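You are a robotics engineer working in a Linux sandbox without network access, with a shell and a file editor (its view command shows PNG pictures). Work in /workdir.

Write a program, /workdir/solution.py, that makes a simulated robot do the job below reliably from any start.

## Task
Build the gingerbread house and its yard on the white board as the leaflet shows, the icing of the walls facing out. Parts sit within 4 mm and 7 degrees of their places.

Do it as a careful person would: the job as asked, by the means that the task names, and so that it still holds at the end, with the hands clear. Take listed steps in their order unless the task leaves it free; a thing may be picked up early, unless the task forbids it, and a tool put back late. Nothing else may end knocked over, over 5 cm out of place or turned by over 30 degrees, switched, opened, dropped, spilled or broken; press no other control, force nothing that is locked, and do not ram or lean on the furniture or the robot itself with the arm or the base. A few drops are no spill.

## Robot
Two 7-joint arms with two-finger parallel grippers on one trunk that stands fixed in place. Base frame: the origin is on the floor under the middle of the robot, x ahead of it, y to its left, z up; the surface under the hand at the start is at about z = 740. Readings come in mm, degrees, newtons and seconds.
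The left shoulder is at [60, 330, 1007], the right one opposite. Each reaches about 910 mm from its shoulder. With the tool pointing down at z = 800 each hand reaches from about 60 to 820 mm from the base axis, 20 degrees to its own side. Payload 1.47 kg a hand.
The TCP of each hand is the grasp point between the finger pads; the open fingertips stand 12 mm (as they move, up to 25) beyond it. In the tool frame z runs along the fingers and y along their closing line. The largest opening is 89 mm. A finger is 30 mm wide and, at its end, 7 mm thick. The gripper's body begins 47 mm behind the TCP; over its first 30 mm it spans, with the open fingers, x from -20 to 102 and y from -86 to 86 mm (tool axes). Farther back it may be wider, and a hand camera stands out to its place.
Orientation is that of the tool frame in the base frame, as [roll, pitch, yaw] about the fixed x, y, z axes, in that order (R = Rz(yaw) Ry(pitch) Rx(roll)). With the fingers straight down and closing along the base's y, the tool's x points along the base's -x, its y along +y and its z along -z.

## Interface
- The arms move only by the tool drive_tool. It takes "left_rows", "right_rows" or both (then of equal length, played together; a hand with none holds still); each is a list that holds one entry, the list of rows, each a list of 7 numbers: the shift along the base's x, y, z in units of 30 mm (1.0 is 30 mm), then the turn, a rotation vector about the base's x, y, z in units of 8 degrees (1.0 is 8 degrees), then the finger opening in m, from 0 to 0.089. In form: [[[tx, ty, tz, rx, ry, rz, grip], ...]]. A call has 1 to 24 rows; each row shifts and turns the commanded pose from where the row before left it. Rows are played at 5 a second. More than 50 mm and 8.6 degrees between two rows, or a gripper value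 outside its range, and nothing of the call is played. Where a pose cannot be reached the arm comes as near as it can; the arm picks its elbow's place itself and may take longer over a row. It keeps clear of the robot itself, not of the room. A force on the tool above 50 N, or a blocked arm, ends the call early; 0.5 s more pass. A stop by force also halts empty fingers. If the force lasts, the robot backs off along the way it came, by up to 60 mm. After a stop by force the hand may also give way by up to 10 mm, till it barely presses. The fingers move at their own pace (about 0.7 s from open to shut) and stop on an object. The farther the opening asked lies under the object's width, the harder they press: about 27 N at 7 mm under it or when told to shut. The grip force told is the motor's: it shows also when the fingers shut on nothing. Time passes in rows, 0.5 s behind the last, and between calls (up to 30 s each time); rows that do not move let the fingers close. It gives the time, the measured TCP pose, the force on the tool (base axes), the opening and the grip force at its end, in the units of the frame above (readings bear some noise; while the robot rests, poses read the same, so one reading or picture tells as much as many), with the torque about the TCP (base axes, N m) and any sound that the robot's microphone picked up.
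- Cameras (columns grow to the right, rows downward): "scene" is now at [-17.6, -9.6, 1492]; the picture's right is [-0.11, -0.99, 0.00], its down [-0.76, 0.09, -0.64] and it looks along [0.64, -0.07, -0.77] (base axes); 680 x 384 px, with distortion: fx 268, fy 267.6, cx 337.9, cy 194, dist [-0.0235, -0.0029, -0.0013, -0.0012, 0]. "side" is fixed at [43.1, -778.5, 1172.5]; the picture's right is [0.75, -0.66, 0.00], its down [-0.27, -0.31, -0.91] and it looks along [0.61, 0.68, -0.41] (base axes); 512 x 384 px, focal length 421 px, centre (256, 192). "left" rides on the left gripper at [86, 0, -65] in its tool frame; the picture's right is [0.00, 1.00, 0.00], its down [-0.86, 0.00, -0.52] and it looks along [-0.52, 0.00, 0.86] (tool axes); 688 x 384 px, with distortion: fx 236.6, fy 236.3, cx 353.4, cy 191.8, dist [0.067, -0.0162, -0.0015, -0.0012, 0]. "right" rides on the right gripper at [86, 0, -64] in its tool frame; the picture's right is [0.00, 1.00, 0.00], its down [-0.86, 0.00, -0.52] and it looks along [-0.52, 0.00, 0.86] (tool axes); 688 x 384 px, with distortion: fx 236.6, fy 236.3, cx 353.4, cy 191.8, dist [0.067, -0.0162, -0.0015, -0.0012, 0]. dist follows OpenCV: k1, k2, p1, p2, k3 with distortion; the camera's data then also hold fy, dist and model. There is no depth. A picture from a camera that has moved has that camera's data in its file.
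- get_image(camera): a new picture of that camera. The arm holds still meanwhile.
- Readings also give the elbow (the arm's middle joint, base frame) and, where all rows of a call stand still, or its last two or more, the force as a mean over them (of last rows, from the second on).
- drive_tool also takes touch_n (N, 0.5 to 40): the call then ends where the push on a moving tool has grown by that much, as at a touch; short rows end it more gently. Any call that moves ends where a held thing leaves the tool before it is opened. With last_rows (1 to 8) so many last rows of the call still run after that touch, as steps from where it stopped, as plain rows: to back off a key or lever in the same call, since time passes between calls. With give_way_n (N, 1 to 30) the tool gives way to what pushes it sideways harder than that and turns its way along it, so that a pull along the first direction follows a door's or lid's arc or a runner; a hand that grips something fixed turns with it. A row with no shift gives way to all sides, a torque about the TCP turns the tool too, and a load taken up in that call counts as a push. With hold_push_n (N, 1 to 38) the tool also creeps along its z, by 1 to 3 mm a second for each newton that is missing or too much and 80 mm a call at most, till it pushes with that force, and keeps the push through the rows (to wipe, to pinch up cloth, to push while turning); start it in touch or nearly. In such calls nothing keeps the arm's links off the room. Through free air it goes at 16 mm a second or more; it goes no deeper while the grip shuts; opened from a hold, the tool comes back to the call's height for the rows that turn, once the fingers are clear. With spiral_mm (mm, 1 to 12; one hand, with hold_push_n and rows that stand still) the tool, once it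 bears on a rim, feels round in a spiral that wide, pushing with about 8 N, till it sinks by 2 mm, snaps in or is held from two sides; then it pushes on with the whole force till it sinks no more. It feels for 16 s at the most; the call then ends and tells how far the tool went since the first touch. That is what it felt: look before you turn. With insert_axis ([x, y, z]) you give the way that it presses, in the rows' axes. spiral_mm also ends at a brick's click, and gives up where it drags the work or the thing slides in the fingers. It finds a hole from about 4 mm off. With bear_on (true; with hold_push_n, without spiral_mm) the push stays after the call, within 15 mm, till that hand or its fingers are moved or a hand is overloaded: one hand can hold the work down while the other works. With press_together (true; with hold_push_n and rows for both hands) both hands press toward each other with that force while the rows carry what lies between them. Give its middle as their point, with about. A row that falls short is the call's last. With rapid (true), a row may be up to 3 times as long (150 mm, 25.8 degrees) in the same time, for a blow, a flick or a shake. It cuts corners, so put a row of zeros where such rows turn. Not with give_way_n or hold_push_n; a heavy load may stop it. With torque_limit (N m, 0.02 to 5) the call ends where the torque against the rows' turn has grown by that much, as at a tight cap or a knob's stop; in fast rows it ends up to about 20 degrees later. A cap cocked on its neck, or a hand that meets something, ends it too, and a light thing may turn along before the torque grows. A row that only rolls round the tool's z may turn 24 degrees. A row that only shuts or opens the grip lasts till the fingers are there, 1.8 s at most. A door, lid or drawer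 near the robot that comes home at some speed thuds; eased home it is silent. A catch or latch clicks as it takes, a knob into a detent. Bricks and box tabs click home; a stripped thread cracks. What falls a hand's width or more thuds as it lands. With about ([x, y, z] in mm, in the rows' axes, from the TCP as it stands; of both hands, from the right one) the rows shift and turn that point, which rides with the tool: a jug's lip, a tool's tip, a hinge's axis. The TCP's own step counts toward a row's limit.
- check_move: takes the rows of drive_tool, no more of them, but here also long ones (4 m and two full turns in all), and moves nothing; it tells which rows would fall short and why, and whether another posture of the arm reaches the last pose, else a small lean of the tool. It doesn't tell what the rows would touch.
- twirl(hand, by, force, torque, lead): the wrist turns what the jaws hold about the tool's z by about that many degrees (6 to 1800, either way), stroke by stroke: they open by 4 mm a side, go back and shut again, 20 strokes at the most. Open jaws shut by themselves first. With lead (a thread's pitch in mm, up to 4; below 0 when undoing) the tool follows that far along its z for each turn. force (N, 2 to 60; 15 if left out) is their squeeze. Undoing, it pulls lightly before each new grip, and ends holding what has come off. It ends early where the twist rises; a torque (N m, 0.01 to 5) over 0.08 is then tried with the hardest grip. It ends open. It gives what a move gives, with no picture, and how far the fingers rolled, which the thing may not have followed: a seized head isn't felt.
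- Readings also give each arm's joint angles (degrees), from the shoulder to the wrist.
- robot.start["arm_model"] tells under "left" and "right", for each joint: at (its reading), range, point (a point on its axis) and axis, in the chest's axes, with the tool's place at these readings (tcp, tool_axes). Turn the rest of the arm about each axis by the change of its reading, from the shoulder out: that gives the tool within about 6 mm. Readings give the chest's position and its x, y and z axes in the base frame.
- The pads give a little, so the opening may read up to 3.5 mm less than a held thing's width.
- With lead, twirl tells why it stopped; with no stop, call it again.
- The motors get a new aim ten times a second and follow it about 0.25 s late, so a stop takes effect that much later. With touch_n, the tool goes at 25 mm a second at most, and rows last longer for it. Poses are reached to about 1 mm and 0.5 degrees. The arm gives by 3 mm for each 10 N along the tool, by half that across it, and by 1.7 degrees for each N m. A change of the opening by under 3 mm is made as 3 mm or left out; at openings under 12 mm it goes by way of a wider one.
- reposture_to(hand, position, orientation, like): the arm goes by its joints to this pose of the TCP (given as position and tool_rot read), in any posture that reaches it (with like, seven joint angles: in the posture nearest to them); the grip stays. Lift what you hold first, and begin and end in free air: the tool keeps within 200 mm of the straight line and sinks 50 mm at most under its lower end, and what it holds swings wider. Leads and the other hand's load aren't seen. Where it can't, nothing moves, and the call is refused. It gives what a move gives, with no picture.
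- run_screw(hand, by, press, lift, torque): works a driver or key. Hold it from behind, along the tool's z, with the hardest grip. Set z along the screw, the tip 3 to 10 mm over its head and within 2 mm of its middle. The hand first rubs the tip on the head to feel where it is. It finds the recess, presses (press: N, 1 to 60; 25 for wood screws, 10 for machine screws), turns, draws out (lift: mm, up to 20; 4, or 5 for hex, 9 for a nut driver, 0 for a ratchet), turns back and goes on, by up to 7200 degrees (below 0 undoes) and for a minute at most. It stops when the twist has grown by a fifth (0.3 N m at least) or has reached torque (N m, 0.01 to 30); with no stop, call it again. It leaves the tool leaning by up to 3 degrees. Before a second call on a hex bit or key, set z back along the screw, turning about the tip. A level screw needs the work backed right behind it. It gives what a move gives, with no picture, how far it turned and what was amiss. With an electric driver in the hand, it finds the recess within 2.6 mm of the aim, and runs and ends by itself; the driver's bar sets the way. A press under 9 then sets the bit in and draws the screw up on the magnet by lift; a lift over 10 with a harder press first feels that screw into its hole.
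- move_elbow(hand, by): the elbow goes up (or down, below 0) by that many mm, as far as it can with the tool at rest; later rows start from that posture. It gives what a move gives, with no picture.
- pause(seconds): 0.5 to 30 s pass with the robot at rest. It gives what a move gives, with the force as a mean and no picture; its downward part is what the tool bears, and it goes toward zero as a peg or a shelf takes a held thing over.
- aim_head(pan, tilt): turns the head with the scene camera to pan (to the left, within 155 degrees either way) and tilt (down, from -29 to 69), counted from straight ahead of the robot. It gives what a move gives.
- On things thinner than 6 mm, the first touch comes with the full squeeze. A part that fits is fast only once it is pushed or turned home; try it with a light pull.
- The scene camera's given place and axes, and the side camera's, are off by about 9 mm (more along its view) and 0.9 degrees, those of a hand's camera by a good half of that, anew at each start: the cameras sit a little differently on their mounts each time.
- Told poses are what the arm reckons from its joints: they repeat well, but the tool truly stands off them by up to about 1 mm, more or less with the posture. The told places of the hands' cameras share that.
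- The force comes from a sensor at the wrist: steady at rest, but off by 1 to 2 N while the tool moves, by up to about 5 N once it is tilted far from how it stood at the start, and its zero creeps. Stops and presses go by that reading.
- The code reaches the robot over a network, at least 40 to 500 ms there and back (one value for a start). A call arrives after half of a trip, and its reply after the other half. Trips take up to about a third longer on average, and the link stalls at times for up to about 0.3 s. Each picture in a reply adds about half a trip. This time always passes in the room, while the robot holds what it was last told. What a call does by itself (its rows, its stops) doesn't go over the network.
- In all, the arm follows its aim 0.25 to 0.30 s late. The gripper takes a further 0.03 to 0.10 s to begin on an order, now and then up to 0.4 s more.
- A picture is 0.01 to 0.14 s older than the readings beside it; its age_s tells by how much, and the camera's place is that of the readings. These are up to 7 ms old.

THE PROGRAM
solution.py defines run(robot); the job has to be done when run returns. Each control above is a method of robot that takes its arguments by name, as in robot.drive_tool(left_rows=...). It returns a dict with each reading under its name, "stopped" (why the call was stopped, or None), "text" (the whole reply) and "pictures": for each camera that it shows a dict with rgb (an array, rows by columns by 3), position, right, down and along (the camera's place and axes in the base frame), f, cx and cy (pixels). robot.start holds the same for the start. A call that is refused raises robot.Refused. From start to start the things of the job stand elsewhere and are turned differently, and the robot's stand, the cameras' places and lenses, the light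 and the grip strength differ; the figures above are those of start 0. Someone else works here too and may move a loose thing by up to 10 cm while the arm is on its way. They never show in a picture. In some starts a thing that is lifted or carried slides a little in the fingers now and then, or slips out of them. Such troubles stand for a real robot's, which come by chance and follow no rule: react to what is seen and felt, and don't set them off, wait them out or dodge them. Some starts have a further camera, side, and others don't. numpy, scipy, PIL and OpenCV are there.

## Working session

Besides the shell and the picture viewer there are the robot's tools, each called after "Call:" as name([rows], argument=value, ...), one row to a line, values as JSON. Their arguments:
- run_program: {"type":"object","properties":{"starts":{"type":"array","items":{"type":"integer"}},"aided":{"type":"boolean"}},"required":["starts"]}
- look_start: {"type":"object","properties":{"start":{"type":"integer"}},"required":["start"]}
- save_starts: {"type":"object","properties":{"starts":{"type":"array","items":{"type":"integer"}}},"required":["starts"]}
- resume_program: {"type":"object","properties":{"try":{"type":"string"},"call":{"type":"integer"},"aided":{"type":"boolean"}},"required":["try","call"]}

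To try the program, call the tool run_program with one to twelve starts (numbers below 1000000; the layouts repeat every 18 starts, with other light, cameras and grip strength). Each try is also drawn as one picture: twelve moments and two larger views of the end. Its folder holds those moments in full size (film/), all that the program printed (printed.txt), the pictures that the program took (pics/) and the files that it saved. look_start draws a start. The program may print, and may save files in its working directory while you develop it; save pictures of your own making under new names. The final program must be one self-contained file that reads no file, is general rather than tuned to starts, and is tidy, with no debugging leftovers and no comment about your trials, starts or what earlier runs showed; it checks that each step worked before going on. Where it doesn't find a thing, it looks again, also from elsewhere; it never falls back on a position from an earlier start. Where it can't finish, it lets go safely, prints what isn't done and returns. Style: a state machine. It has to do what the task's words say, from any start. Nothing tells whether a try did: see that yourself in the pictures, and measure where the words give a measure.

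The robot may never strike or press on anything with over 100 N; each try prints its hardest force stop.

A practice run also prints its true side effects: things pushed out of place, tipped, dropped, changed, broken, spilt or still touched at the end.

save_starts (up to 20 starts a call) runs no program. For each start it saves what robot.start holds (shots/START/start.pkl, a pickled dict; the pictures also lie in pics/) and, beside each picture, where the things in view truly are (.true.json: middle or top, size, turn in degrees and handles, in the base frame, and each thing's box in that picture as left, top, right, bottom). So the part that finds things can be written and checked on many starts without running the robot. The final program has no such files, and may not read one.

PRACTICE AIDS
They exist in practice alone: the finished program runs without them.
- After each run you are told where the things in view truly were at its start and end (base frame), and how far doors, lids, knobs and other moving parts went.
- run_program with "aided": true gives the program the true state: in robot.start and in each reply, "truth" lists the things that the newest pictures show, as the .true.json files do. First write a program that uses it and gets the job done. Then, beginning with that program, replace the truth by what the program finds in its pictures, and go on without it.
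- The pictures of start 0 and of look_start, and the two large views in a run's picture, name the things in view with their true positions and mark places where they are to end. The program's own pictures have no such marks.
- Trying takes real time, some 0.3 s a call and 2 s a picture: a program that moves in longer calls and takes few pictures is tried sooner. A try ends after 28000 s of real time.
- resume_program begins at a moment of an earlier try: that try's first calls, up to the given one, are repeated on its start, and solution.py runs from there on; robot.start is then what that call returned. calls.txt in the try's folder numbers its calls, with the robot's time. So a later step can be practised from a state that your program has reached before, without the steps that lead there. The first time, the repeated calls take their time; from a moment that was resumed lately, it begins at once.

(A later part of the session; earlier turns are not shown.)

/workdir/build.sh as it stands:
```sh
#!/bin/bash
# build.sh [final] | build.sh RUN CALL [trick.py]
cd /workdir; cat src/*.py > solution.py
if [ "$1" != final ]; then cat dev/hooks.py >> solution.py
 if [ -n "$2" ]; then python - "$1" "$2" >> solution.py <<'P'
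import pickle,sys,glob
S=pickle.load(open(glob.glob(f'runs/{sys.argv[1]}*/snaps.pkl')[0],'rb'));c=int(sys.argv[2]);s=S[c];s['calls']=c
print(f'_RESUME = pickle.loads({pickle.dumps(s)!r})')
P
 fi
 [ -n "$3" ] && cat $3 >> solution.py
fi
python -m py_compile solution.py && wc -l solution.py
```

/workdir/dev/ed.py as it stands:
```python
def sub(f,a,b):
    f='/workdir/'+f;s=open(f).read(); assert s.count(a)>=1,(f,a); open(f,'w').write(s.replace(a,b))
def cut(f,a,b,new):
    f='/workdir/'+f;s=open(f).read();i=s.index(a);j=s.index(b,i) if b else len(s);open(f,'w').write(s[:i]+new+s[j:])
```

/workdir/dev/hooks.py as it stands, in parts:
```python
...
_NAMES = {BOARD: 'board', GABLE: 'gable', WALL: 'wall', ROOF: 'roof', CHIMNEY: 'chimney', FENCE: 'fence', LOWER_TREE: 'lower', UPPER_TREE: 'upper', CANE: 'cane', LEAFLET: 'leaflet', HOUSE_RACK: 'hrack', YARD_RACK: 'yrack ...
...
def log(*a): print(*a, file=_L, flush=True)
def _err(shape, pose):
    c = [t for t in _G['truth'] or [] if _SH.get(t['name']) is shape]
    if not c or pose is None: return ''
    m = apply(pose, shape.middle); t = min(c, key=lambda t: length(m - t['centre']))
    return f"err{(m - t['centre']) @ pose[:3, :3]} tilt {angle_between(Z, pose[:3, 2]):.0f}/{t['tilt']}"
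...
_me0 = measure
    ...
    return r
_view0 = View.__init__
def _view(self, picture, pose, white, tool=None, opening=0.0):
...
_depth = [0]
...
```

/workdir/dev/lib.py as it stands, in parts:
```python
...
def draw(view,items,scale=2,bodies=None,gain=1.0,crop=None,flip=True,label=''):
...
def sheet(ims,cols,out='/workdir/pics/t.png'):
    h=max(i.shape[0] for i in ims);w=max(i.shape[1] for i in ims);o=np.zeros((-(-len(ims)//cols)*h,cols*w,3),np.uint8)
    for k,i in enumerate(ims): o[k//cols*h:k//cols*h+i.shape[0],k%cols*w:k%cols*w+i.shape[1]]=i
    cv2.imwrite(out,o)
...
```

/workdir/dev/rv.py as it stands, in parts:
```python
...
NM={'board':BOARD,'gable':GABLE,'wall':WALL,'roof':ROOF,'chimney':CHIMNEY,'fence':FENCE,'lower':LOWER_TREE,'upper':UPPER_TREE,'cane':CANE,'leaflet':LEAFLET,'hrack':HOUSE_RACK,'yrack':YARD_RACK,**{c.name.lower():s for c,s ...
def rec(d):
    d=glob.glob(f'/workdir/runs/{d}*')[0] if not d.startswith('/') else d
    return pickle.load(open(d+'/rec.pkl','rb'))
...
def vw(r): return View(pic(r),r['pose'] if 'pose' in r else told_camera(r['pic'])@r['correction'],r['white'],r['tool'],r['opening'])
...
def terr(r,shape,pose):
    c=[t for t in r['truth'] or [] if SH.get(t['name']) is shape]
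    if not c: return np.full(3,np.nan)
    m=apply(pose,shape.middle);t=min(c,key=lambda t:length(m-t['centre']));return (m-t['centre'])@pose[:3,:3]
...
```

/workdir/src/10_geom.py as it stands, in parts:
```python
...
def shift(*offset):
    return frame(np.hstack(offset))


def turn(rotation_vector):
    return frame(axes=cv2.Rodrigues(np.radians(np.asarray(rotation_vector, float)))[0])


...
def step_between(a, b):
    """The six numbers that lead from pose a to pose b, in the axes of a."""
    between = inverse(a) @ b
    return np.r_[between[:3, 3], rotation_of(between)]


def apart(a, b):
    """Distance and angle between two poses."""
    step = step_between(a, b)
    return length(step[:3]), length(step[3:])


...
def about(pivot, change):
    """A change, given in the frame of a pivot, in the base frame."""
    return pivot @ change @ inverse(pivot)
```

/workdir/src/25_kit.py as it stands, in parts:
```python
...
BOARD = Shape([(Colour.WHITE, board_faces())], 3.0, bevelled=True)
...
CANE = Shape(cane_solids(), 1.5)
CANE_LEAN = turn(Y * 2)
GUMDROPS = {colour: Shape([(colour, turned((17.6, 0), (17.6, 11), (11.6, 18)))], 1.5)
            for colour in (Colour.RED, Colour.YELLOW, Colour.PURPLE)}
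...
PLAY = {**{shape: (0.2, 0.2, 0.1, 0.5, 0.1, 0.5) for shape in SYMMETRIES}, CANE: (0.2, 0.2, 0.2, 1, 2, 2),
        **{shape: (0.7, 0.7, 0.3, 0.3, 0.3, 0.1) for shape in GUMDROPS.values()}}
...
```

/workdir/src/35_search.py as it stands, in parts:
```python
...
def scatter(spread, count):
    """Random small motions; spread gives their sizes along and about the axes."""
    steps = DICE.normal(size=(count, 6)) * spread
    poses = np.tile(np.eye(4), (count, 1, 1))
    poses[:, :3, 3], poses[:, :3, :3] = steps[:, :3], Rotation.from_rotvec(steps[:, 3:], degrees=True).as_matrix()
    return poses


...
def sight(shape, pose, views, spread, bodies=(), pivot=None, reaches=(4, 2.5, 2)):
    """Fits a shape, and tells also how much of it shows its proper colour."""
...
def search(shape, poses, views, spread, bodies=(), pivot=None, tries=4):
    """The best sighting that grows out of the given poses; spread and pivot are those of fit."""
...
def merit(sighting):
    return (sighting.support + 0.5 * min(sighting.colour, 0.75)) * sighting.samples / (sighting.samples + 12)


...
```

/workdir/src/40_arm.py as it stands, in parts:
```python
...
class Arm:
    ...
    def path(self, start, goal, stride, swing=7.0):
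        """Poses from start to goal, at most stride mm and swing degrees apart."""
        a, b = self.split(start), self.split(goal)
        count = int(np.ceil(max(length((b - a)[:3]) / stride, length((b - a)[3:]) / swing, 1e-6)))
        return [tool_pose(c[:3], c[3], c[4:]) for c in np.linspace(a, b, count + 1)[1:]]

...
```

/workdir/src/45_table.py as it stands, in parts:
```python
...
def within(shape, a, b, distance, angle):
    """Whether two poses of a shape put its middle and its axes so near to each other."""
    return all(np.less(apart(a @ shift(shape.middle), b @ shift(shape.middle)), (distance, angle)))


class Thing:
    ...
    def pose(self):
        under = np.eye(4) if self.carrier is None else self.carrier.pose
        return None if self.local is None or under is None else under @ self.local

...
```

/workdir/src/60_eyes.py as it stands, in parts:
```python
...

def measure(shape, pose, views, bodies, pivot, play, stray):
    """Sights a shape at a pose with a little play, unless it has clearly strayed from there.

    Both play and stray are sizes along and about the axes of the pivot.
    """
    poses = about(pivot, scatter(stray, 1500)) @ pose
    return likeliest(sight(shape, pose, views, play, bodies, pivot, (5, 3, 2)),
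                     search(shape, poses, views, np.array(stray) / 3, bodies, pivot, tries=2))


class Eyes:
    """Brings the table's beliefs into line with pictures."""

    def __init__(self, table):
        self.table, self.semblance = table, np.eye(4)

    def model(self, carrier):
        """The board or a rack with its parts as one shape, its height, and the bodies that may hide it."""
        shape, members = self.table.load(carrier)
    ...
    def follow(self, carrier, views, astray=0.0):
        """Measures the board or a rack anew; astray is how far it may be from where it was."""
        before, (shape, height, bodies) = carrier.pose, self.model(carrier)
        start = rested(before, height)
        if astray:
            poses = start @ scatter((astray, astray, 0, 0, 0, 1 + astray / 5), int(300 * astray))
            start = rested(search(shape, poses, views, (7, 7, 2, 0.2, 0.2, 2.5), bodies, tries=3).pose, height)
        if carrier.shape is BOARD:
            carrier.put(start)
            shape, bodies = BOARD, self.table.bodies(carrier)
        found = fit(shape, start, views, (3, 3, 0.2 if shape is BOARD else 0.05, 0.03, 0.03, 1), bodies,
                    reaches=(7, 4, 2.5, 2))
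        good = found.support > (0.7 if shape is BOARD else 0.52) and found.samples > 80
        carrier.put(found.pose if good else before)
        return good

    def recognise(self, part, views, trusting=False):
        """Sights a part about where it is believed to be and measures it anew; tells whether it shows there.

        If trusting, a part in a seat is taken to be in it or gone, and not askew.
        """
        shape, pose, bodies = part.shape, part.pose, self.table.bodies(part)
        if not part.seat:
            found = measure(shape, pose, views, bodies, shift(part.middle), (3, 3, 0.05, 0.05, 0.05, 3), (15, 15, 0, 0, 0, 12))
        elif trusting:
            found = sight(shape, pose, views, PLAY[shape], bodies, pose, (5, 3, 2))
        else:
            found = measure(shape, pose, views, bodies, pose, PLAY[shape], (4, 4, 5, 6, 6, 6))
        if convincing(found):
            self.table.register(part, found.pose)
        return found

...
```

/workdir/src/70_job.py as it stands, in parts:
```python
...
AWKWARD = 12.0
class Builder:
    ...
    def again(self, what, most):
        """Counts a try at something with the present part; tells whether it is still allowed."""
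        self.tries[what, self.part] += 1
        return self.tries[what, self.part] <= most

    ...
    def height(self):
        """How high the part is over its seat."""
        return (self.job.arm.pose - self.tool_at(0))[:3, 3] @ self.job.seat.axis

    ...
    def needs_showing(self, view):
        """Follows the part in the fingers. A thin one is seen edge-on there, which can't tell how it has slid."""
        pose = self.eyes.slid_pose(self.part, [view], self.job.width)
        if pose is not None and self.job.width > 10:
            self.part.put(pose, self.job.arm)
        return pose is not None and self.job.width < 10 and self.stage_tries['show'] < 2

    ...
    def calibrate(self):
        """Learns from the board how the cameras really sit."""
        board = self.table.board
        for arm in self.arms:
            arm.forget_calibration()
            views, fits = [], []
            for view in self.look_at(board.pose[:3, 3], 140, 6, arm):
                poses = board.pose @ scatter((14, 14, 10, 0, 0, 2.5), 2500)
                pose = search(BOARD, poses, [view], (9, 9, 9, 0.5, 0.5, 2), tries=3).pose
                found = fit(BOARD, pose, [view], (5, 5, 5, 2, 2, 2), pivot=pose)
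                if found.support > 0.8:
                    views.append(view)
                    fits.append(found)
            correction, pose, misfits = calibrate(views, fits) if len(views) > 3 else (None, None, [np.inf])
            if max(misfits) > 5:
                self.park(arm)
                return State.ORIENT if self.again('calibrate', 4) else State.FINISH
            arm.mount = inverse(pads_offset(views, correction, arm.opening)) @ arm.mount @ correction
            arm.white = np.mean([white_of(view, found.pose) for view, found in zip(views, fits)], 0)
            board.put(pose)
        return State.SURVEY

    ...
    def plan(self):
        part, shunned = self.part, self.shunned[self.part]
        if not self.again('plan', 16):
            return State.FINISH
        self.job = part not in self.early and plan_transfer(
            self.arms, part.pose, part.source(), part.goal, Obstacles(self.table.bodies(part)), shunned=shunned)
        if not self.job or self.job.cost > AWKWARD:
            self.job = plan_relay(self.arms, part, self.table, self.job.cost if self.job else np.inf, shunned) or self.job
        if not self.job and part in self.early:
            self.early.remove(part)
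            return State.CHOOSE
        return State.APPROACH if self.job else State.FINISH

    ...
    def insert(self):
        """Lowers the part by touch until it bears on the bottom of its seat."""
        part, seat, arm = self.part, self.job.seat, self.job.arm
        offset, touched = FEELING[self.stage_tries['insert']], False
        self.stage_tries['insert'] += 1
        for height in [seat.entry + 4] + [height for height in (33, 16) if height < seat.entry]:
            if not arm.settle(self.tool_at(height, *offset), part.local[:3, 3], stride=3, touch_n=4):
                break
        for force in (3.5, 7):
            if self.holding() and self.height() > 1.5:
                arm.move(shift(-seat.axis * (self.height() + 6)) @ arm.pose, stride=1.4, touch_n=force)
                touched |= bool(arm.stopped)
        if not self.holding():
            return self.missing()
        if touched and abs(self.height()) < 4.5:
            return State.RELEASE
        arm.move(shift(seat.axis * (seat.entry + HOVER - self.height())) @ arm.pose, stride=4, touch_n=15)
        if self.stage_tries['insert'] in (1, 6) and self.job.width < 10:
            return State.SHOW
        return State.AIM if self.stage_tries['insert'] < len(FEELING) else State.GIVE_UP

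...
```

```bash
cd /workdir; ./sm 017
```

```text
== 017_start21
 ORIENT CALIBRATE ORIENT CALIBRATE SURVEY
#122 purple gumdrop: R9.9>a free spot c a i(0)
#142 door gable: L8.3 c a i(0)
#167 window gable: L4.8>a free spot c a i(-0)
#188 window gable: L9.6 c a i(0)
#210 left wall: L2.6 c a i(0)
#234 right wall: L4.8 c a i(0)
#256 left roof: L6.1 Tap[30>2]
#258 left roof: L6.1 c a i(-1) Tch[1>2]
#277 right roof: L9.6 c a i(-0)
#298 chimney: R2.9 c a i(-0)
#319 left fence: R6.0 c RETREAT c RETREAT c RETREAT c a i(10)(10) SHOW c GIVE_UP c a i(0)
#372 left fence: R6.4 c RETREAT c RETREAT c a i(0)
#403 right fence: R2.8 c a i(-0)
#425 left lower tree half: R1.8 c a i(0)
#447 right lower tree half: R1.5 c a i(-0)
#467 left upper tree half: R5.6 c a i(0)
#494 right upper tree half: R5.2 c a i(0)
#516 left candy cane: R4.0 c a i(0)
#537 right candy cane: R5.0 c a i(0)
#556 red gumdrop: R7.1 c a i(-0)
#576 yellow gumdrop: R7.2 c Tca a i(2)(2)
#600 purple gumdrop: R7.3 c a i(-0) INSPECT FINISH END 1325s calls 632 pics 204 cpu 205
== 017_start32
 ORIENT CALIBRATE SURVEY
#88 door gable: L1.8 c a i(0)
#112 window gable: L11.6 c a i(-0)
#134 left wall: L2.0 c a i(0)
#156 right wall: L2.6 c a i(0)
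#177 left roof: L5.8 c a i(-1)
#198 right roof: R8.1 c a i(-0) Tch[1>2]
#219 chimney: R1.9 c a i(-0)
#241 left fence: R3.3 c a i(0)
#263 right fence: R2.8 c a i(1)
#281 left lower tree half: R1.4 c a i(1) Tch[0>12]
#303 right lower tree half: R1.4 c a i(0)
#325 left upper tree half: R3.6 c a i(0) Tch[0>9]
#353 right upper tree half: R3.7 c a i(-0) Tch[0>10]
#384 left candy cane: R3.0 c Tca[4>3] SHOW c a i(9)(0) Tch[3>3]
#416 right candy cane: R11.3 c a i(-0) Tch[2>8] Tch[1>1]
#441 red gumdrop: R7.1 c Tca a i(3)(3) Tch Tch
#464 yellow gumdrop: R7.1 c a i(-0)
#483 purple gumdrop: R9.6 c a i(-0) INSPECT SEEK INSPECT FINISH END 1169s calls 535 pics 173 cpu 198
== 017_start33
 ORIENT CALIBRATE SURVEY
#88 door gable: L8.2 c a i(10)(0) Tch[1>4]
#114 window gable: L5.1>a free spot c a i(0)
#136 window gable: R5.8 c a i(-0)
#156 left wall: L2.5 c a i(3)(3)
#189 right wall: L5.4 c a i(-0)
#214 left roof: L7.0 c a i(-1) Tch[1>2]
#235 right roof: L8.1 c a i(-0) Tch[1>2]
#256 chimney: L2.7 c a i(0)
#273 left fence: L10.8 c RETREAT c RETREAT c RETREAT c GIVE_UP c a i(0)
#312 left fence: L13.8 c RETREAT c RETREAT c RETREAT c GIVE_UP c a i(2)(2)
#350 left fence: L16.5 c RETREAT c RETREAT c RETREAT c Tca[7>10] SHOW Tsh[7>1] c GIVE_UP c a i(-0)
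#394 left fence: R2.2>a rack c a i(-0)
#415 left fence: R2.2>a rack c a i(-0)
#435 left fence: R2.2>a rack c a i(-0)
#458 left fence: R2.2>a rack c a i(-0)
#479 left fence: R2.2>a rack c a i(-0)
#496 left fence: R2.2>a rack c a i(0)
#516 left fence: R2.2>a rack c a i(-0)
#534 left fence: R2.2>a rack c a i(-0)
#554 left fence: R2.2>a rack c a i(-0) Tch[1>4]
#576 left fence: R2.2>a rack c a i(-0)
#593 left fence: R2.2>a rack c a i(-0)
#615 left fence: R2.2>a rack c a i(0) Tch[1>6]
#640 left fence: R2.2>a rack c a i(-0)
#660 left fence: R2.2>a rack FINISH END 1224s calls 662 pics 223 cpu 218
```

View /workdir/runs/017_start21/film.png

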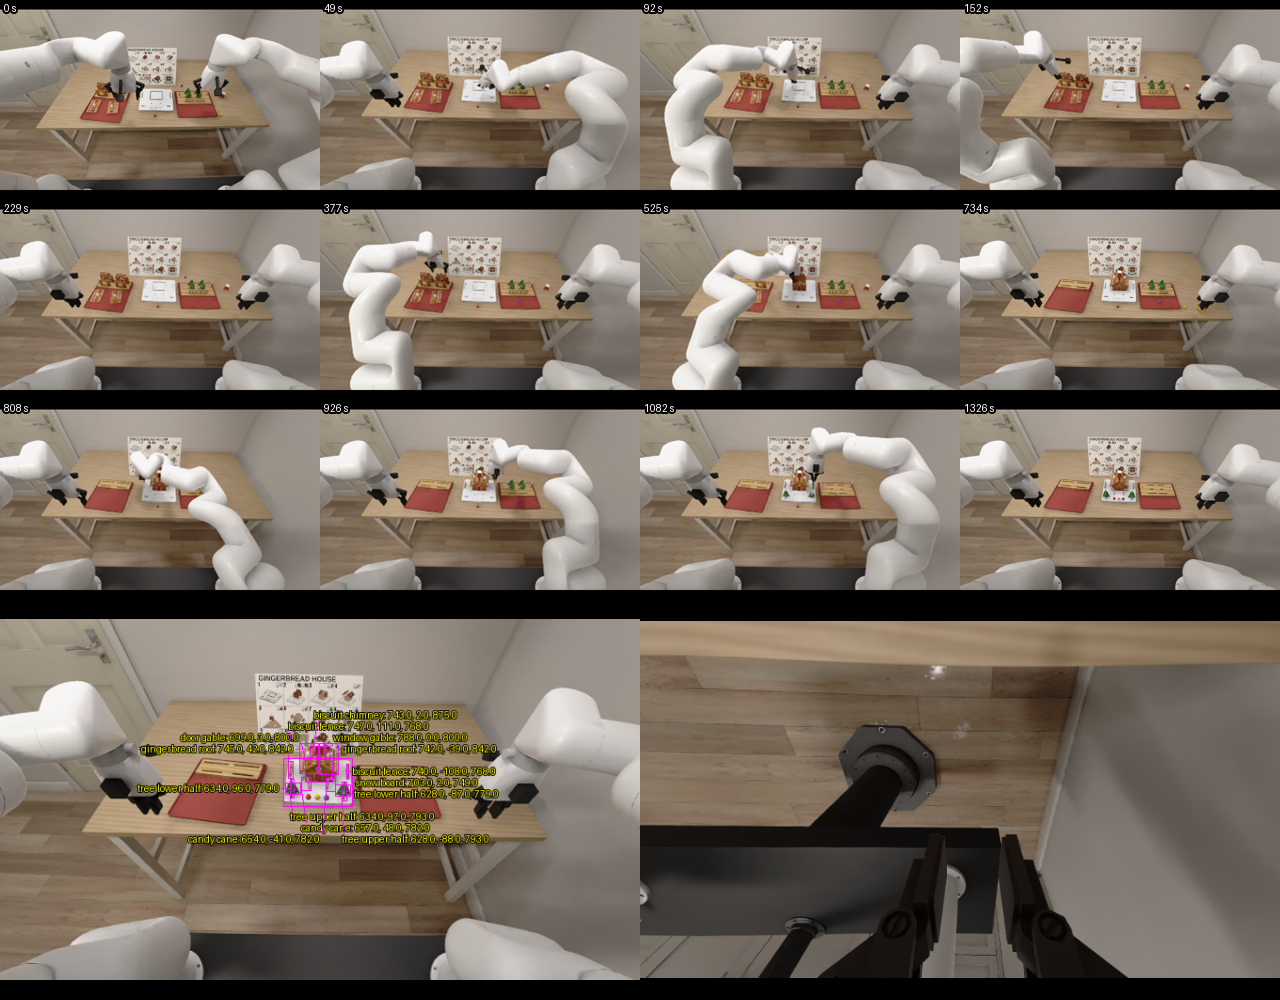

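```bash
cd /workdir; sed -n '/#319 PLAN/,/#372 PLAN/p' runs/017_start21/log.txt | cut -c1-150 | head -60; echo; sed -n '/#273 PLAN/,/#312 PLAN/p' runs/017_start33/log.txt | cut -c1-150 | head -24; head -12 runs/017_start21/log.txt | cut -c1-170
```

```text
700s #319 PLAN left fence
    right cost 6.0 w7 to left fence grasp [-18.9   0.   50.8] [ 0.5  0.  -0.9] cam [0.9 0.  0.5] cpu 1.2
700s #319 APPROACH 
    fit rack v[107] s0.64 c0.00 n615 [ 2.3 -0.9  0.  -0.   0.  -0.4] 
    seen fence v[107] s0.72 c0.76 n143 [ 0.2 -0.  -0.   0.1  0.  -0.2] err[0.6 0.4 0.6] tilt 0/0
      reg left fence a rack [ 670.4 -245.6  769.6] [-0.0, 0.0, 1.0]
708s #321 GRASP 
      grip 0.0 -> 6.4 28.2 N F [-0.8 -0.2  0.6]
    learn fence v[108] s0.75 c0.52 n119 [-0.3 -0.2  0.   0.  -0.3 -0. ] err[-1.  -0.4 -0.4] tilt 0/1
717s #327 CARRY 
    meas fence v[109] s0.79 c0.50 n152 err[-1.1  0.  -0.4] tilt 0/1 | -0.10 [-9.1 -0.  11.5 -0.  16.4 -0. ] 
    fit board v[110] s0.87 c0.00 n76 [ 0.1  0.7 -0.   0.   0.   0.1] err[ 0.6  1.4 -0. ] tilt 0/0
    search rack v[110] s0.62 c0.92 n431 [704.7   1.6 758.4] 
    fit board v[110] s0.88 c0.00 n79 [ 0.3 -0.3  0.   0.  -0.  -0. ] err[0.6 1.4 0. ] tilt 0/0
726s #331 RETREAT 
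    search rack v[111] s0.80 c0.78 n257 [705.    1.8 756.7] 
    fit board v[111] s0.87 c0.00 n128 [ 0.3 -1.4  0.   0.   0.  -0. ] err[0.5 0.6 0. ] tilt 0/0
    search rack v[111] s0.85 c0.08 n116 [755.9 351.  759.2] 
    fit rack v[111] s0.85 c0.00 n116 [ 0.9 -1.7 -0.   0.  -0.   0.1] 
    search rack v[111] s0.72 c0.22 n239 [ 715.9 -286.7  757.7] 
    fit rack v[111] s0.72 c0.00 n238 [-1.3 -2.9 -0.   0.  -0.   0.1] 
734s #333 CARRY 
    meas fence v[112] s0.77 c0.50 n152 err[ 0.2 -0.1  0.1] tilt 30/30 | -0.09 [-1.  -0.  -4.   0.  -7.5  0. ] 
    fit board v[113] s0.82 c0.00 n74 [ 0.3 -0.4 -0.2  0.  -0.   0. ] err[ 0.8  0.4 -0.2] tilt 0/0
    search rack v[113] s0.31 c0.61 n313 [625.2   8.7 752.5] 
    fit board v[113] s0.30 c0.00 n136 [-0.   0.5  0.   0.  -0.  -0.3] err[  7.5 -77.2   0. ] tilt 0/0
743s #336 RETREAT 
    search rack v[114] s0.80 c0.78 n257 [703.3   1.9 758.2] 
    fit board v[114] s0.87 c0.00 n128 [ 0.4  0.3  0.   0.   0.  -0.1] err[0.5 0.6 0. ] tilt 0/0
    search rack v[114] s0.85 c0.08 n116 [753.9 350.2 761.1] 
    fit rack v[114] s0.85 c0.00 n116 [ 0.   0.1 -0.   0.  -0.  -0. ] 
    search rack v[114] s0.73 c0.22 n239 [ 713.1 -285.7  760.4] 
    fit rack v[114] s0.72 c0.00 n238 [-0.3 -0.4  0.  -0.  -0.   0.2] 
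751s #338 CARRY 
    meas fence v[115] s0.78 c0.47 n152 err[ 0.1 -0.8  0.9] tilt 29/30 | -0.06 [ -3.5  -0.   11.7   0.  -15.5   0. ] 
    fit board v[116] s0.63 c0.00 n106 [-1.2 -0.2 -0.1 -0.  -0.   0.4] err[-0.7  0.6 -0.1] tilt 0/0
    search rack v[116] s0.63 c0.91 n421 [703.7   1.7 757.6] 
    fit board v[116] s0.63 c0.00 n103 [-1.   0.  -0.1 -0.  -0.   0.4] err[-0.7  0.7 -0.1] tilt 0/0
760s #341 RETREAT 
    search rack v[117] s0.80 c0.78 n258 [703.2   2.  758.7] 
    fit board v[117] s0.87 c0.00 n128 [ 0.4  0.3  0.   0.   0.  -0.2] err[0.5 0.5 0. ] tilt 0/0
    search rack v[117] s0.84 c0.08 n116 [754.8 350.6 760.3] 
    fit rack v[117] s0.84 c0.00 n116 [ 0.4 -0.7 -0.   0.  -0.  -0. ] 
    search rack v[117] s0.72 c0.22 n240 [ 709.8 -284.1  764.3] 
    fit rack v[117] s0.73 c0.00 n238 [ 1.1  2.8  0.  -0.  -0.  -0.2] 
767s #343 CARRY 
    meas fence v[118] s0.78 c0.45 n152 err[-0.1 -0.3  0.9] tilt 29/30 | -0.08 [-0.8 -0.  -3.3  0.  -6.8  0. ] 
    fit board v[119] s0.72 c0.00 n110 [-1.7  2.  -0.2 -0.  -0.   0.1] err[-1.1  2.7 -0.2] tilt 0/0
775s #346 AIM 
    meas fence v[120] s0.79 c0.53 n152 err[ 0.8 -1.5 -0.8] tilt 0/0 | +0.01 [ 0.3  0.  -0.3  0.  -2.2  0. ] 
    fit board v[120] s0.95 c0.00 n51 [ 1.8 -2.8 -0.  -0.  -0.  -0.2] err[ 0.7 -0.  -0. ] tilt 0/0
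779s #348 INSERT 
      push 3.5 [ 0.3 -1.   9.6 -0.1  0.2 -0.2] op 6.0 touch
      push 7 [ 0.7 -1.   9.5  0.   0.2 -0.1] op 6.0 touch
788s #353 SHOW 
    meas fence v[121, 122] s0.85 c0.68 n283 err[ 0.6 -0.7 -0.7] tilt 0/0 | -0.00 [-0.2 -0.  -0.4 -0.  -0.4 -0. ] 
    learn fence v[121] s0.82 c0.59 n152 [-0.2 -0.   0.  -0.  -0.3  0. ] err[ 0.4 -0.7 -0.2] tilt 0/0
802s #358 CARRY 
    meas fence v[123] s0.81 c0.66 n152 err[ 0.4 -0.7 -0.2] tilt 0/0 | -0.03 [-0.1  0.  -8.4 -0.  -5.8 -0. ] 
    fit board v[124] s0.83 c0.00 n71 [ 1.8 -2.3 -0.1  0.  -0.  -0. ] err[ 0.7  0.5 -0.1] tilt 0/0

574s #273 PLAN left fence
    left cost 10.8 w7 to left fence grasp [-41.6   0.   44.4] [ 0.8  0.  -0.6] cam [0.6 0.  0.8] cpu 1.1
574s #273 APPROACH 
    fit rack v[87] s0.62 c0.00 n726 [ 0.8  0.9  0.  -0.   0.  -0. ] 
    seen fence v[87] s0.73 c0.76 n165 [0.2 0.3 0.  0.2 0.  0.2] err[0.7 0.7 0.6] tilt 0/0
      reg left fence a rack [ 670.7 -245.7  769.6] [-0.0, 0.0, 1.0]
581s #275 GRASP 
      grip 0.0 -> 6.8 27.1 N F [-0.7 -0.3  0.6]
    learn fence v[88] s0.75 c0.79 n148 [-0.4  0.3  0.1  0.   0.3  0. ] err[ 0.1  0.6 -0.5] tilt 1/0
590s #281 CARRY 
    meas fence v[89] s0.75 c0.74 n148 err[-0.1  0.8  0. ] tilt 1/0 | -0.14 [ -9.   0. -14.   0.  11.  -0.] 
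    fit board v[90] s0.87 c0.00 n57 [-0.1  0.7  0.1  0.   0.  -0.1] err[-0.9  1.3  0.1] tilt 0/0
    search rack v[90] s0.22 c0.77 n474 [726.3  55.9 759.4] 
    fit board v[90] s0.36 c0.00 n80 [ 3.5 -6.9  0.   0.  -0.  -0.5] err[-8.1 -7.5  0. ] tilt 0/0
596s #284 RETREAT 
    search rack v[91] s0.76 c0.78 n318 [723.3  45.8 756.8] 
    fit board v[91] s0.84 c0.00 n163 [ 0.3 -1.1  0.   0.   0.   0.1] err[-0.9 -0.1  0. ] tilt 0/0
    search rack v[91] s0.84 c0.08 n125 [769.2 366.4 763.6] 
    fit rack v[91] s0.84 c0.00 n124 [-1.4  2.2  0.   0.   0.  -0.3] 
    search rack v[91] s0.73 c0.23 n278 [ 713.  -286.6  761.3] 
    fit rack v[91] s0.73 c0.00 n277 [-0.1  0.1  0.  -0.  -0.   0.3] 
601s #286 CARRY 
    meas fence v[92] s0.67 c0.63 n148 err[ 0.3 -0.1 -0.8] tilt 50/50 | -0.02 [ 1.  -0.  -2.7 -0.  -2.6  0. ] 
    fit board v[93] s0.88 c0.00 n54 [ 0.2  0.6  0.1  0.   0.  -0.1] err[-0.6  1.2  0.1] tilt 0/0
0s #0 ORIENT 
    search board v[0] s0.87 c0.99 n159 [701.6  12.5 765.5] err[-10.5  -1.6   7.4] tilt 0/0
    search rack v[1] s0.80 c0.54 n169 [753.3 363.5 767.5] 
    search rack v[1] s0.75 c0.21 n251 [ 714.3 -275.3  765.1] 
    search leaflet v[1] s0.76 c0.90 n62 [883.6  58.  743.6] 
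13s #5 CALIBRATE 
    calibrate 6 [-0.1 -0.9 -2.6 -0.4 -0.   0.1] [1.7 1.8 2.4 2.6 1.2 2.3] err[-1.4  0.9 -0.2] tilt 0/0
    pads 0.46
    calibrate 6 [-1.1 -1.7 -0.1  0.3 -0.4 -0.6] [3.  2.3 2.2 3.4 1.9 5.5] err[ 0.6  0.9 -0.2] tilt 0/0
74s #33 ORIENT 
    search board v[14] s0.88 c0.99 n160 [703.8  12.  763.7] err[-10.2   0.9   5.6] tilt 1/0
    search rack v[14] s0.80 c0.54 n169 [752.8 362.4 768.9] 
```

```bash
cd /workdir/dev; python - <<'E'
from rv import *
A=rec('017_start21');B=rec('017_start33')
ims=[]
for R,i in((A,110),(A,116),(A,120),(B,90)):
    r=R[i];v=vw(r);bod=[(NM[n],p) for n,p in r['bodies'] if n!='board'];b=[p for n,p in r['bodies'] if n=='board'][0]
    ims.append(draw(v,[(BOARD,b)],1.3,bodies=bod,label=str(i)))
sheet(ims,2)
E
```

```text
(no output)
```

View /workdir/pics/t.png

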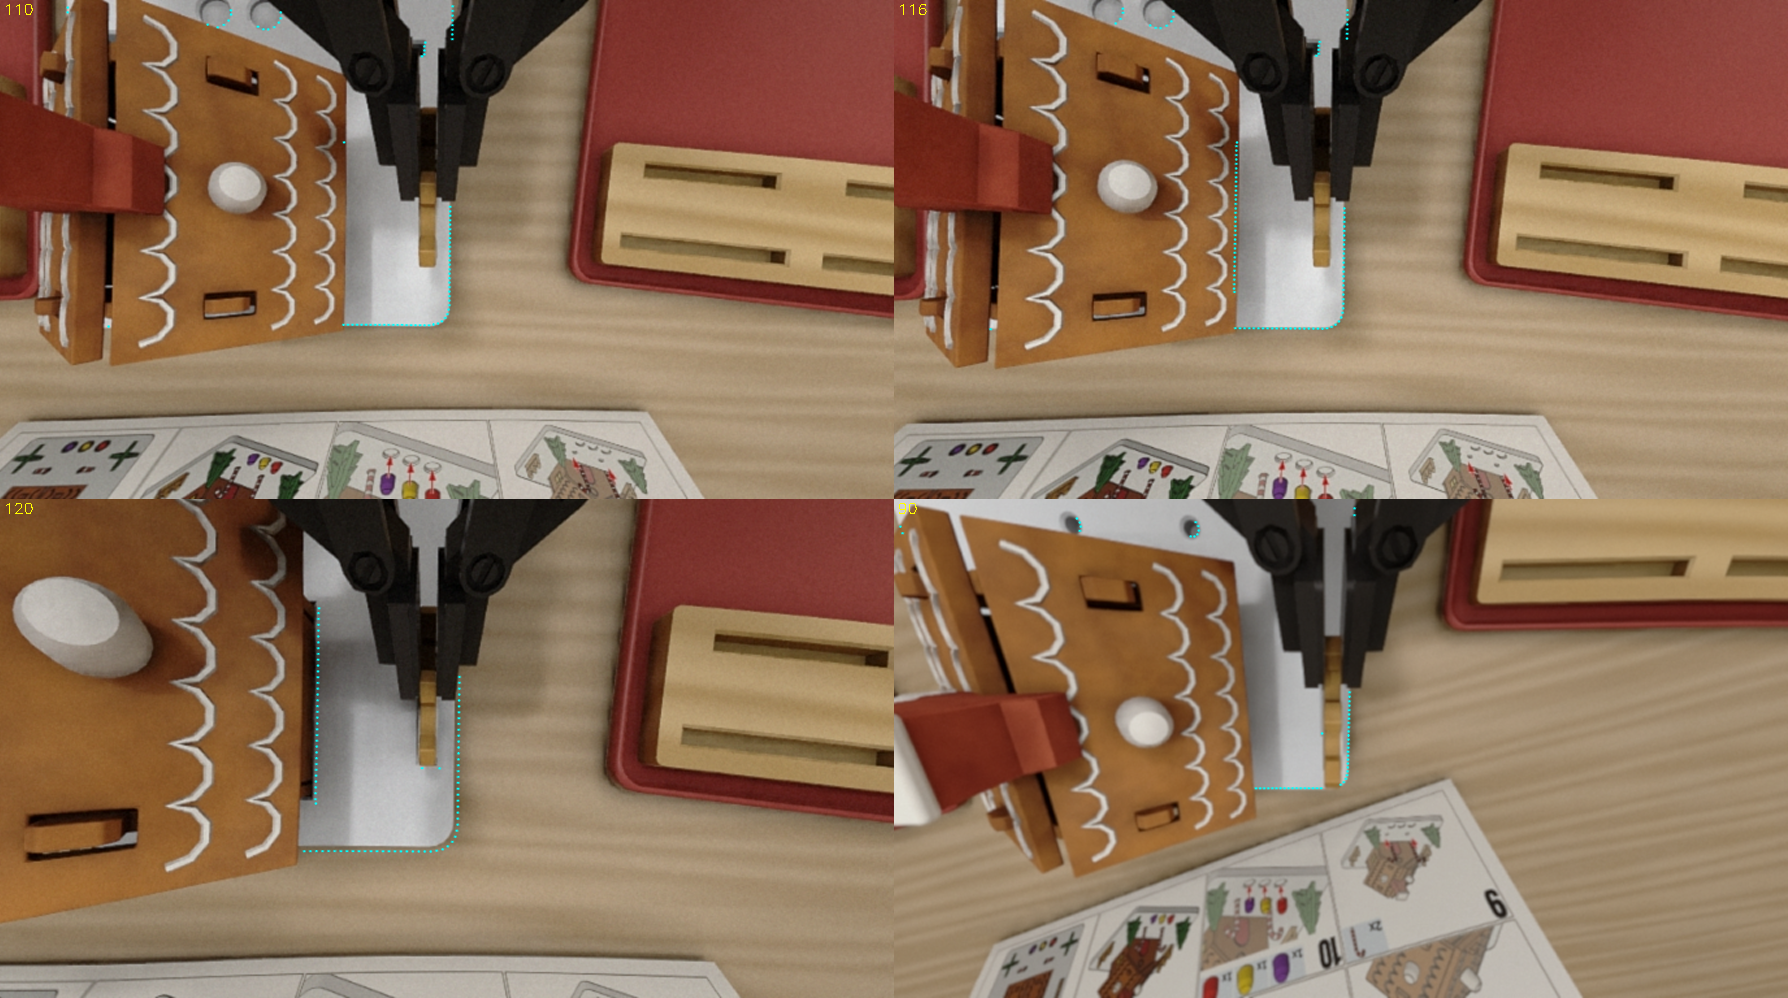

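```bash
cd /workdir; sed -n '/#281 PLAN/,$p' runs/017_start32/log.txt | awk '/ CHECK| INSPECT| SEEK/{p=1} / PLAN|FINISH/{p=0} p||/gumdrop$/' | grep -v "fit board\|sight\|fit rack" | cut -c1-150 | head -80; sed -n '/#441 PLAN/,/CHECK/p' runs/017_start32/log.txt | cut -c1-150
```

```text
657s #298 CHECK 
    meas lower v[98] s0.65 c0.98 n125 err[-0.3  0.  -0.1] tilt 0/0 | +0.08 [ -4.4  -1.2 -11.8  -0.5  -3.1   0.2] TAKEN err[ -5.3  -0.6 -11.7] tilt 3/0
      reg left lower tree half None [584.9  65.3 767.1] [0.05, -0.01, 1.0]
    meas lower v[98, 99, 100] s0.59 c0.80 n535 err[-0.1  0.3 -0.4] tilt 0/0 | +0.01 [ 0.2 -0.9 -0.8 -1.  -0.7  0.5] 
709s #324 CHECK 
    meas lower v[106] s0.79 c1.00 n157 err[-0.8  0.  -0.1] tilt 0/0 | -0.02 [ -4.4  -1.  -11.8  -0.1  -4.   -0.2] 
754s #348 CHECK 
    meas upper v[112] s0.66 c0.97 n121 err[-0.2  0.2 -0.1] tilt 0/0 | +0.07 [-4.3 -0.6 -8.9 -1.  -2.1  2.5] TAKEN err[-4.9 -0.2 -8.8] tilt 2/0
      reg left upper tree half None [580.4  70.2 784. ] [0.04, -0.02, 1.0]
    meas upper v[112, 113, 114] s0.68 c0.93 n437 err[-0.2  0.5 -0.3] tilt 0/0 | +0.01 [ 1.3  0.1 -3.4  0.1  1.7 -0.3] 
811s #379 CHECK 
    meas upper v[120] s0.66 c0.98 n120 err[-0.  -0.3  0.1] tilt 0/0 | +0.09 [ -5.   -1.  -10.3  -1.2  -2.8   2. ] TAKEN err[ -5.5  -0.9 -10. ] tilt 3/
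      reg right upper tree half None [ 547.9 -111.4  782.8] [0.05, -0.02, 1.0]
    meas upper v[120, 121, 122] s0.65 c0.95 n397 err[-0.1 -0.4 -0.1] tilt 1/0 | +0.01 [ 0.9  0.2 -0.6 -0.4  0.4 -0.2] 
892s #415 CHECK 
    meas cane v[131] s0.54 c0.34 n111 err[-2.7 -0.   0.2] tilt 0/4 | +0.33 [-1.5  0.4 -2.7  0.6  5.1  3. ] TAKEN err[-2.7  0.3 -3.1] tilt 7/4
933s #436 CHECK 
    meas cane v[137] s0.67 c0.07 n90 err[-1.7  0.   0. ] tilt 1/4 | +0.39 [ 5.3  1.2 -7.9 -0.5 -1.4  0.3] TAKEN err[ 4.2  0.4 -8.2] tilt 1/4
      reg right candy cane None [584.6 -72.1 773.7] [-0.01, -0.01, 1.0]
    meas cane v[137, 138, 139] s0.50 c0.31 n468 err[-0.7  0.8  0.4] tilt 2/4 | +0.33 [ 0.4 -1.5  0.5 -3.   4.8 -0.2] TAKEN err[-0.1 -1.1  0.6] tilt 7/
940s #441 PLAN red gumdrop
980s #459 CHECK 
    meas red v[145] s0.53 c0.72 n69  | +0.12 [ -7.2  -0.9 -13.    2.   -2.3  -0.2] TAKEN 
      reg red gumdrop None [548.6   9.7 749.9] [0.04, 0.03, 1.0]
    meas red v[145, 146, 147] s0.54 c0.54 n182  | +0.09 [-1.3 -0.9 -1.8 -7.5 -1.4  9.2] TAKEN 
986s #464 PLAN yellow gumdrop
1021s #482 CHECK 
    meas yellow v[153] s0.70 c0.91 n63  | +0.01 [-3.3  0.  -5.   4.   1.4  1.9] 
1021s #483 PLAN purple gumdrop
1057s #503 CHECK 
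    meas purple v[159] s0.62 c1.00 n64  | +0.02 [ 1.6 -0.5 -4.9  3.8  7.  -4.6] 
1057s #504 INSPECT 
    search rack v[160, 161, 162] s0.67 c0.80 n3585 [639.6 -32.9 758. ] 
    meas chimney v[160, 161, 162] s0.66 c0.94 n666 err[0.4 0.5 0.2] tilt 0/0 | +0.01 [ 0.2 -0.2 -1.2 -1.4 -0.2 -0.6] 
    meas fence v[160, 161, 162] s0.69 c0.34 n491 err[-0.4  0.5 -0.5] tilt 0/0 | -0.04 [-0.5 -3.3 -2.4 -7.2  2.7 -1. ] 
    meas fence v[160, 161, 162] s0.66 c0.28 n387 err[-0.2  0.8 -0.5] tilt 0/0 | +0.05 [ 0.7 -1.3 -1.7 -3.5 -1.8  0.2] 
    meas upper v[160, 161, 162] s0.70 c0.71 n345 err[-0.2  0.3 -0. ] tilt 0/0 | +0.02 [-0.4  1.  -2.1  0.5  0.6 -2. ] 
    meas upper v[160, 161, 162] s0.65 c0.79 n328 err[-0.2  0.1 -0.1] tilt 1/0 | +0.00 [-0.  -0.4 -1.2 -0.3 -0.1  1.7] 
    meas cane v[160, 161, 162] s0.64 c0.65 n516 err[-0.7 -0.2 -3.2] tilt 9/4 | +0.05 [ 1.   0.1  2.9 -1.4  0.8 -2.5] 
      reg left candy cane None [599.1  17.8 779. ] [-0.16, -0.01, 0.99]
1070s #510 SEEK left candy cane
    search rack v[163] s0.77 c0.69 n384 [637.4 -32.4 760.8] 
    search rack v[163] s0.85 c0.14 n117 [707.2 328.1 758.7] 
    search rack v[163] s0.86 c0.08 n119 [ 660.6 -335.9  766.7] 
    search rack v[164, 165, 166] s0.68 c0.84 n3133 [639.5 -32.6 757.9] 
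    search cane v[163, 164, 165, 166] s0.42 c0.54 n573 [592.7  13.  743.7] err[ 1.9  2.4 -2.1] tilt 0/4
    search cane v[163, 164, 165, 166] s0.29 c0.51 n657 [621.2   8.5 762.4] err[-2.7 20.1 15.7] tilt 91/4
    search cane v[163, 164, 165, 166] s0.63 c0.52 n70 [549.7  82.1 749.8] err[-57.4  -1.6 -17.6] tilt 90/4
    search cane v[163, 164, 165, 166] s0.70 c0.57 n544 [597.1   6.  745.7] err[ 0.2  0.  -1.2] tilt 5/4
    search cane v[167, 168, 169] s0.62 c0.70 n486 [597.8  11.2 746.2] err[2.5 0.2 0.3] tilt 1/4
    search cane v[167, 168, 169] s0.60 c0.28 n474 [597.2   8.4 748.6] err[-0.7  0.2  2.8] tilt 1/4
    search cane v[167, 168, 169] s0.34 c0.51 n520 [526.  -46.1 755.4] err[-38.1  36.9 -45.1] tilt 82/4
    search cane v[167, 168, 169] s0.73 c0.70 n468 [595.1   3.5 748.7] err[-1.2  0.9  1. ] tilt 8/4
1125s #525 INSPECT 
    search rack v[170, 171, 172] s0.65 c0.80 n3579 [639.5 -32.3 758.2] 
    meas chimney v[170, 171, 172] s0.65 c0.92 n665 err[0.8 0.6 0.2] tilt 0/0 | +0.01 [-0.   0.  -0.2 -0.2 -0.6  0.1] 
    meas fence v[170, 171, 172] s0.62 c0.36 n499 err[-0.5  0.1 -0.5] tilt 0/0 | +0.00 [ 0.4  0.8  0.1  1.6 -0.9  1.2] 
    meas fence v[170, 171, 172] s0.62 c0.29 n396 err[-0.8  1.4 -0.4] tilt 0/0 | +0.06 [ 0.  -1.  -0.4 -3.6  0.2  0.3] 
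    meas upper v[170, 171, 172] s0.65 c0.70 n344 err[-0.5  1.3  0. ] tilt 0/0 | +0.05 [-1.8  3.9 -6.6  0.1  0.4  0.7] 
    meas upper v[170, 171, 172] s0.61 c0.77 n329 err[-0.6  1.   0.1] tilt 1/0 | +0.02 [ 0.2 -0.5  0.1 -0.9  0.3  2.1] 
    meas cane v[170, 171, 172] s0.63 c0.64 n516 err[0.1 0.5 1. ] tilt 6/4 | +0.01 [-0.3 -0.8  0.1 -1.8 -0.1  0.2] 
    meas cane v[170, 171, 172] s0.62 c0.64 n518 err[-1.2 -1.   0.4] tilt 8/4 | +0.00 [ 0.4  1.7  0.9  2.  -0.9  2. ] 
    meas red v[170, 171, 172] s0.64 c0.29 n137  | +0.07 [ 0.3  1.5  1.4 12.5 -0.9 -1.5] 
    meas yellow v[170, 171, 172] s0.65 c0.77 n175  | +0.01 [-0.7 -0.1 -0.7  0.8 -2.6  8.2] 
    meas purple v[170, 171, 172] s0.77 c0.92 n144  | +0.02 [-0.5  0.   1.5  1.6  1.  -2.6] 
940s #441 PLAN red gumdrop
    right cost 7.1 w17.6 to red gumdrop grasp [ 0.   0.  30.5] [ 0.  0. -1.] cam [1. 0. 0.] cpu 0.9
940s #441 APPROACH 
    meas red v[140] s0.81 c0.81 n73  | +0.01 [ -0.7  -0.1  -0.   -0.    0.  -20.1] 
      reg red gumdrop None [ 536.6 -506.5  749. ] [-0.0, -0.0, 1.0]
948s #443 GRASP 
      grip 15.0 -> 16.8 4.4 N F [-0.3  0.2 -1.1]
    learn red v[141] s0.71 c0.37 n62 [0.4 0.  1.1 0.  0.3 0. ] 
958s #449 CARRY 
    meas red v[142] s0.69 c0.50 n62  | +0.10 [ 1.4  0.   2.3  0.   7.8 -0. ] TAKEN 
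    fit board v[143] s0.85 c0.00 n163 [-0.3 -0.8 -0.3  0.  -0.  -0.1] err[-0.1 -1.1 -0.3] tilt 0/0
964s #452 AIM 
    meas red v[144] s0.78 c0.72 n64  | +0.00 [-1.  -0.  -1.9  0.   0.1 -0. ] 
    fit board v[144] s0.78 c0.00 n124 [ 1.   0.2 -0.3  0.   0.  -0.2] err[ 0.9 -0.8 -0.3] tilt 0/0
969s #454 INSERT 
      push 3.5 [-0.1  0.3  3.4  0.1  0.1  0. ] op 16.8 touch
      push 7 [-0.1 -0.   3.4  0.   0.1  0.1] op 16.0 touch
975s #457 RELEASE 
      grip 29.6 -> 29.3 0.1 N F [-0.5  0.5 -0.8]
980s #459 CHECK 
```

```bash
cd /workdir; python - <<'E'
import sys;sys.path.insert(0,'dev')
from ed import *
f='src/60_eyes.py'
sub(f,"good = found.support > (0.7 if shape is BOARD else 0.52) and found.samples > 80",
"good = (found.support - (0.66 if shape is BOARD else 0.5)) * found.samples > 7")
cut(f,"def measure(","class Eyes",'''def measure(shape, pose, views, bodies, pivot, play, stray, sink=np.inf):
    """Sights a shape at a pose with a little play, unless it has clearly strayed from there.

    Both play and stray are sizes along and about the axes of the pivot; it can't be lower by more than sink.
    """
    def possible(poses):
        return (poses - pose)[..., 2, :] @ np.r_[shape.middle, 1] > -sink

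    near, far = (about(pivot, scatter(sizes, 1500)) @ pose for sizes in (play, stray))
    stayed = [sight(shape, pose, views, play, bodies, pivot, (5, 3, 2))]
    if shape is CANE:
        stayed.append(search(shape, near, views, np.array(play) / 2, bodies, pivot, tries=2))
    strayed = search(shape, far[possible(far)], views, np.array(stray) / 3, bodies, pivot, tries=2)
    return likeliest(max(stayed, key=merit), *[strayed] * int(possible(strayed.pose)))


''')
sub(f,"pose, PLAY[shape], (4, 4, 5, 6, 6, 6))","pose, PLAY[shape], (4, 4, 5, 6, 6, 6), sink=1.5)")
f='src/70_job.py'
sub(f,"max(misfits) > 5","max(misfits) > 7")
sub(f,"if not self.job or self.job.cost > AWKWARD:","if not self.job or self.job.cost > AWKWARD and self.again('relay', 2):")
sub(f,"        if pose is not None and self.job.width > 10:\n","        if pose is not None and self.job.width > 10 and pose[2, 3] < self.part.pose[2, 3] + 0.7:\n")
sub(f,"for force in (3.5, 7):","for force in (3.5, 3.5 if part.shape in GUMDROPS.values() else 7):")
sub(f,"if touched and abs(self.height()) < 4.5:","if touched and -4.5 < self.height() < min(0.6 * seat.entry or 4.5, 4.5):")
f='dev/hooks.py'
cut(f,"def measure(","_view0 =",'''_lk0 = likeliest
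def likeliest(*s):
    _G['lk'] = s; return _lk0(*s)
def measure(shape, pose, views, *aa, **k):
    _depth[0] += 1; r = _me0(shape, pose, views, *aa, **k); a, b = _G['lk'][0], _G['lk'][-1]; _depth[0] -= 1
    sh = shape if shape in _NAMES else _G['b'].part.shape
    for v in views: _G['rec'][v.n]['fits'].append((_NAMES[sh], r.pose))
    m = shift(sh.middle)
    log(f"    meas {_NAMES[sh]} v{[v.n for v in views]} s{a.support:.2f} c{a.colour:.2f} n{a.samples:.0f}", _err(sh, a.pose), f"| {merit(b) - merit(a):+.2f}", step_between(pose @ m, b.pose @ m), 'TAKEN ' + _err(sh, b.pose) if r is not a else '')
    return r
''')
E
cd dev; cat > t41.py <<'E'
from rv import *
for run,L in (('016_start5',[(5,),(5,6,7),(20,),(20,21,22),(35,),(55,),(70,),(70,71,72)]),('017_start32',[(131,),(137,),(137,138,139),(160,161,162)])):
  R=rec(run)
  for ids in L:
    r=R[ids[0]];b=[p for n,p in r['bodies'] if n=='board'][0];V=[vw(R[i]) for i in ids]
    right=ids[0]==137
    P=b@shift(32 if right else -32,-48,-12)@turn(Z*(0 if right else 180))@CANE_LEAN
    B=[(NM[n],q) for n,q in r['bodies'] if n!='cane' or apart(q,P)[0]>20]
    t=time.time();f=measure(CANE,P,V,B,P,PLAY[CANE],(4,4,5,6,6,6),1.5)
    print(ids,np.array(f[1:]),step_between(P,f.pose),terr(r,CANE,f.pose),within(CANE,P,f.pose,3.5,6),round(time.time()-t,1))
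E
python t41.py
```

```text
(5,) [ 0.76  0.95 83.33] [ 0.1  -0.05 -0.07  1.54  2.48  2.39] [ 0.19  0.73 -0.9 ] True 0.7
(5, 6, 7) [  0.68   0.73 487.23] [-0.38  0.17  0.03  1.26  3.    0.18] [-0.    0.72 -0.9 ] True 1.7
(20,) [  0.78   0.83 151.54] [-0.29 -0.11  0.28  0.29  2.54  0.36] [ 0.36 -0.04 -0.32] True 0.6
(20, 21, 22) [  0.68   0.74 506.65] [-0.36  0.02  0.09  0.11  2.7   0.22] [ 0.41  0.17 -0.53] True 1.8
(35,) [ 0.74  0.96 85.78] [-0.32 -0.19 -0.28  1.36  2.44  2.84] [ 0.03  0.82 -1.34] True 0.5
(55,) [  0.8    0.8  136.78] [ 1.49 -0.42  4.07 -0.32  4.34 -0.71] [2.59 0.12 3.04] False 0.6
(70,) [ 0.75  0.98 90.22] [ 0.07 -0.01 -0.    0.57  2.23  0.17] [ 0.33  0.85 -0.71] True 0.6
(70, 71, 72) [  0.69   0.76 480.34] [-0.2  -0.01 -0.03  0.42  2.54  0.23] [ 0.27  0.95 -0.8 ] True 1.7
(131,) [ 0.71  0.83 92.18] [-0.11 -0.25  0.11  0.16  3.04  2.64] [-0.2   0.07 -0.88] True 0.5
(137,) [ 0.76  0.93 94.  ] [ 0.07 -0.11 -0.19 -0.29  2.53  0.8 ] [ 1.06  0.2  -0.65] True 0.5
(137, 138, 139) [  0.64   0.73 489.43] [ 0.44 -0.16 -0.29 -0.96  2.42 -0.84] [ 1.36  0.3  -0.72] True 1.5
(160, 161, 162) [  0.66   0.63 473.37] [-0.14  0.03  0.44 -1.01  3.15 -0.86] [ 0.53 -0.43 -0.48] True 1.4
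```

```bash
cd /workdir; ./build.sh
```

```text
2066 solution.py
```

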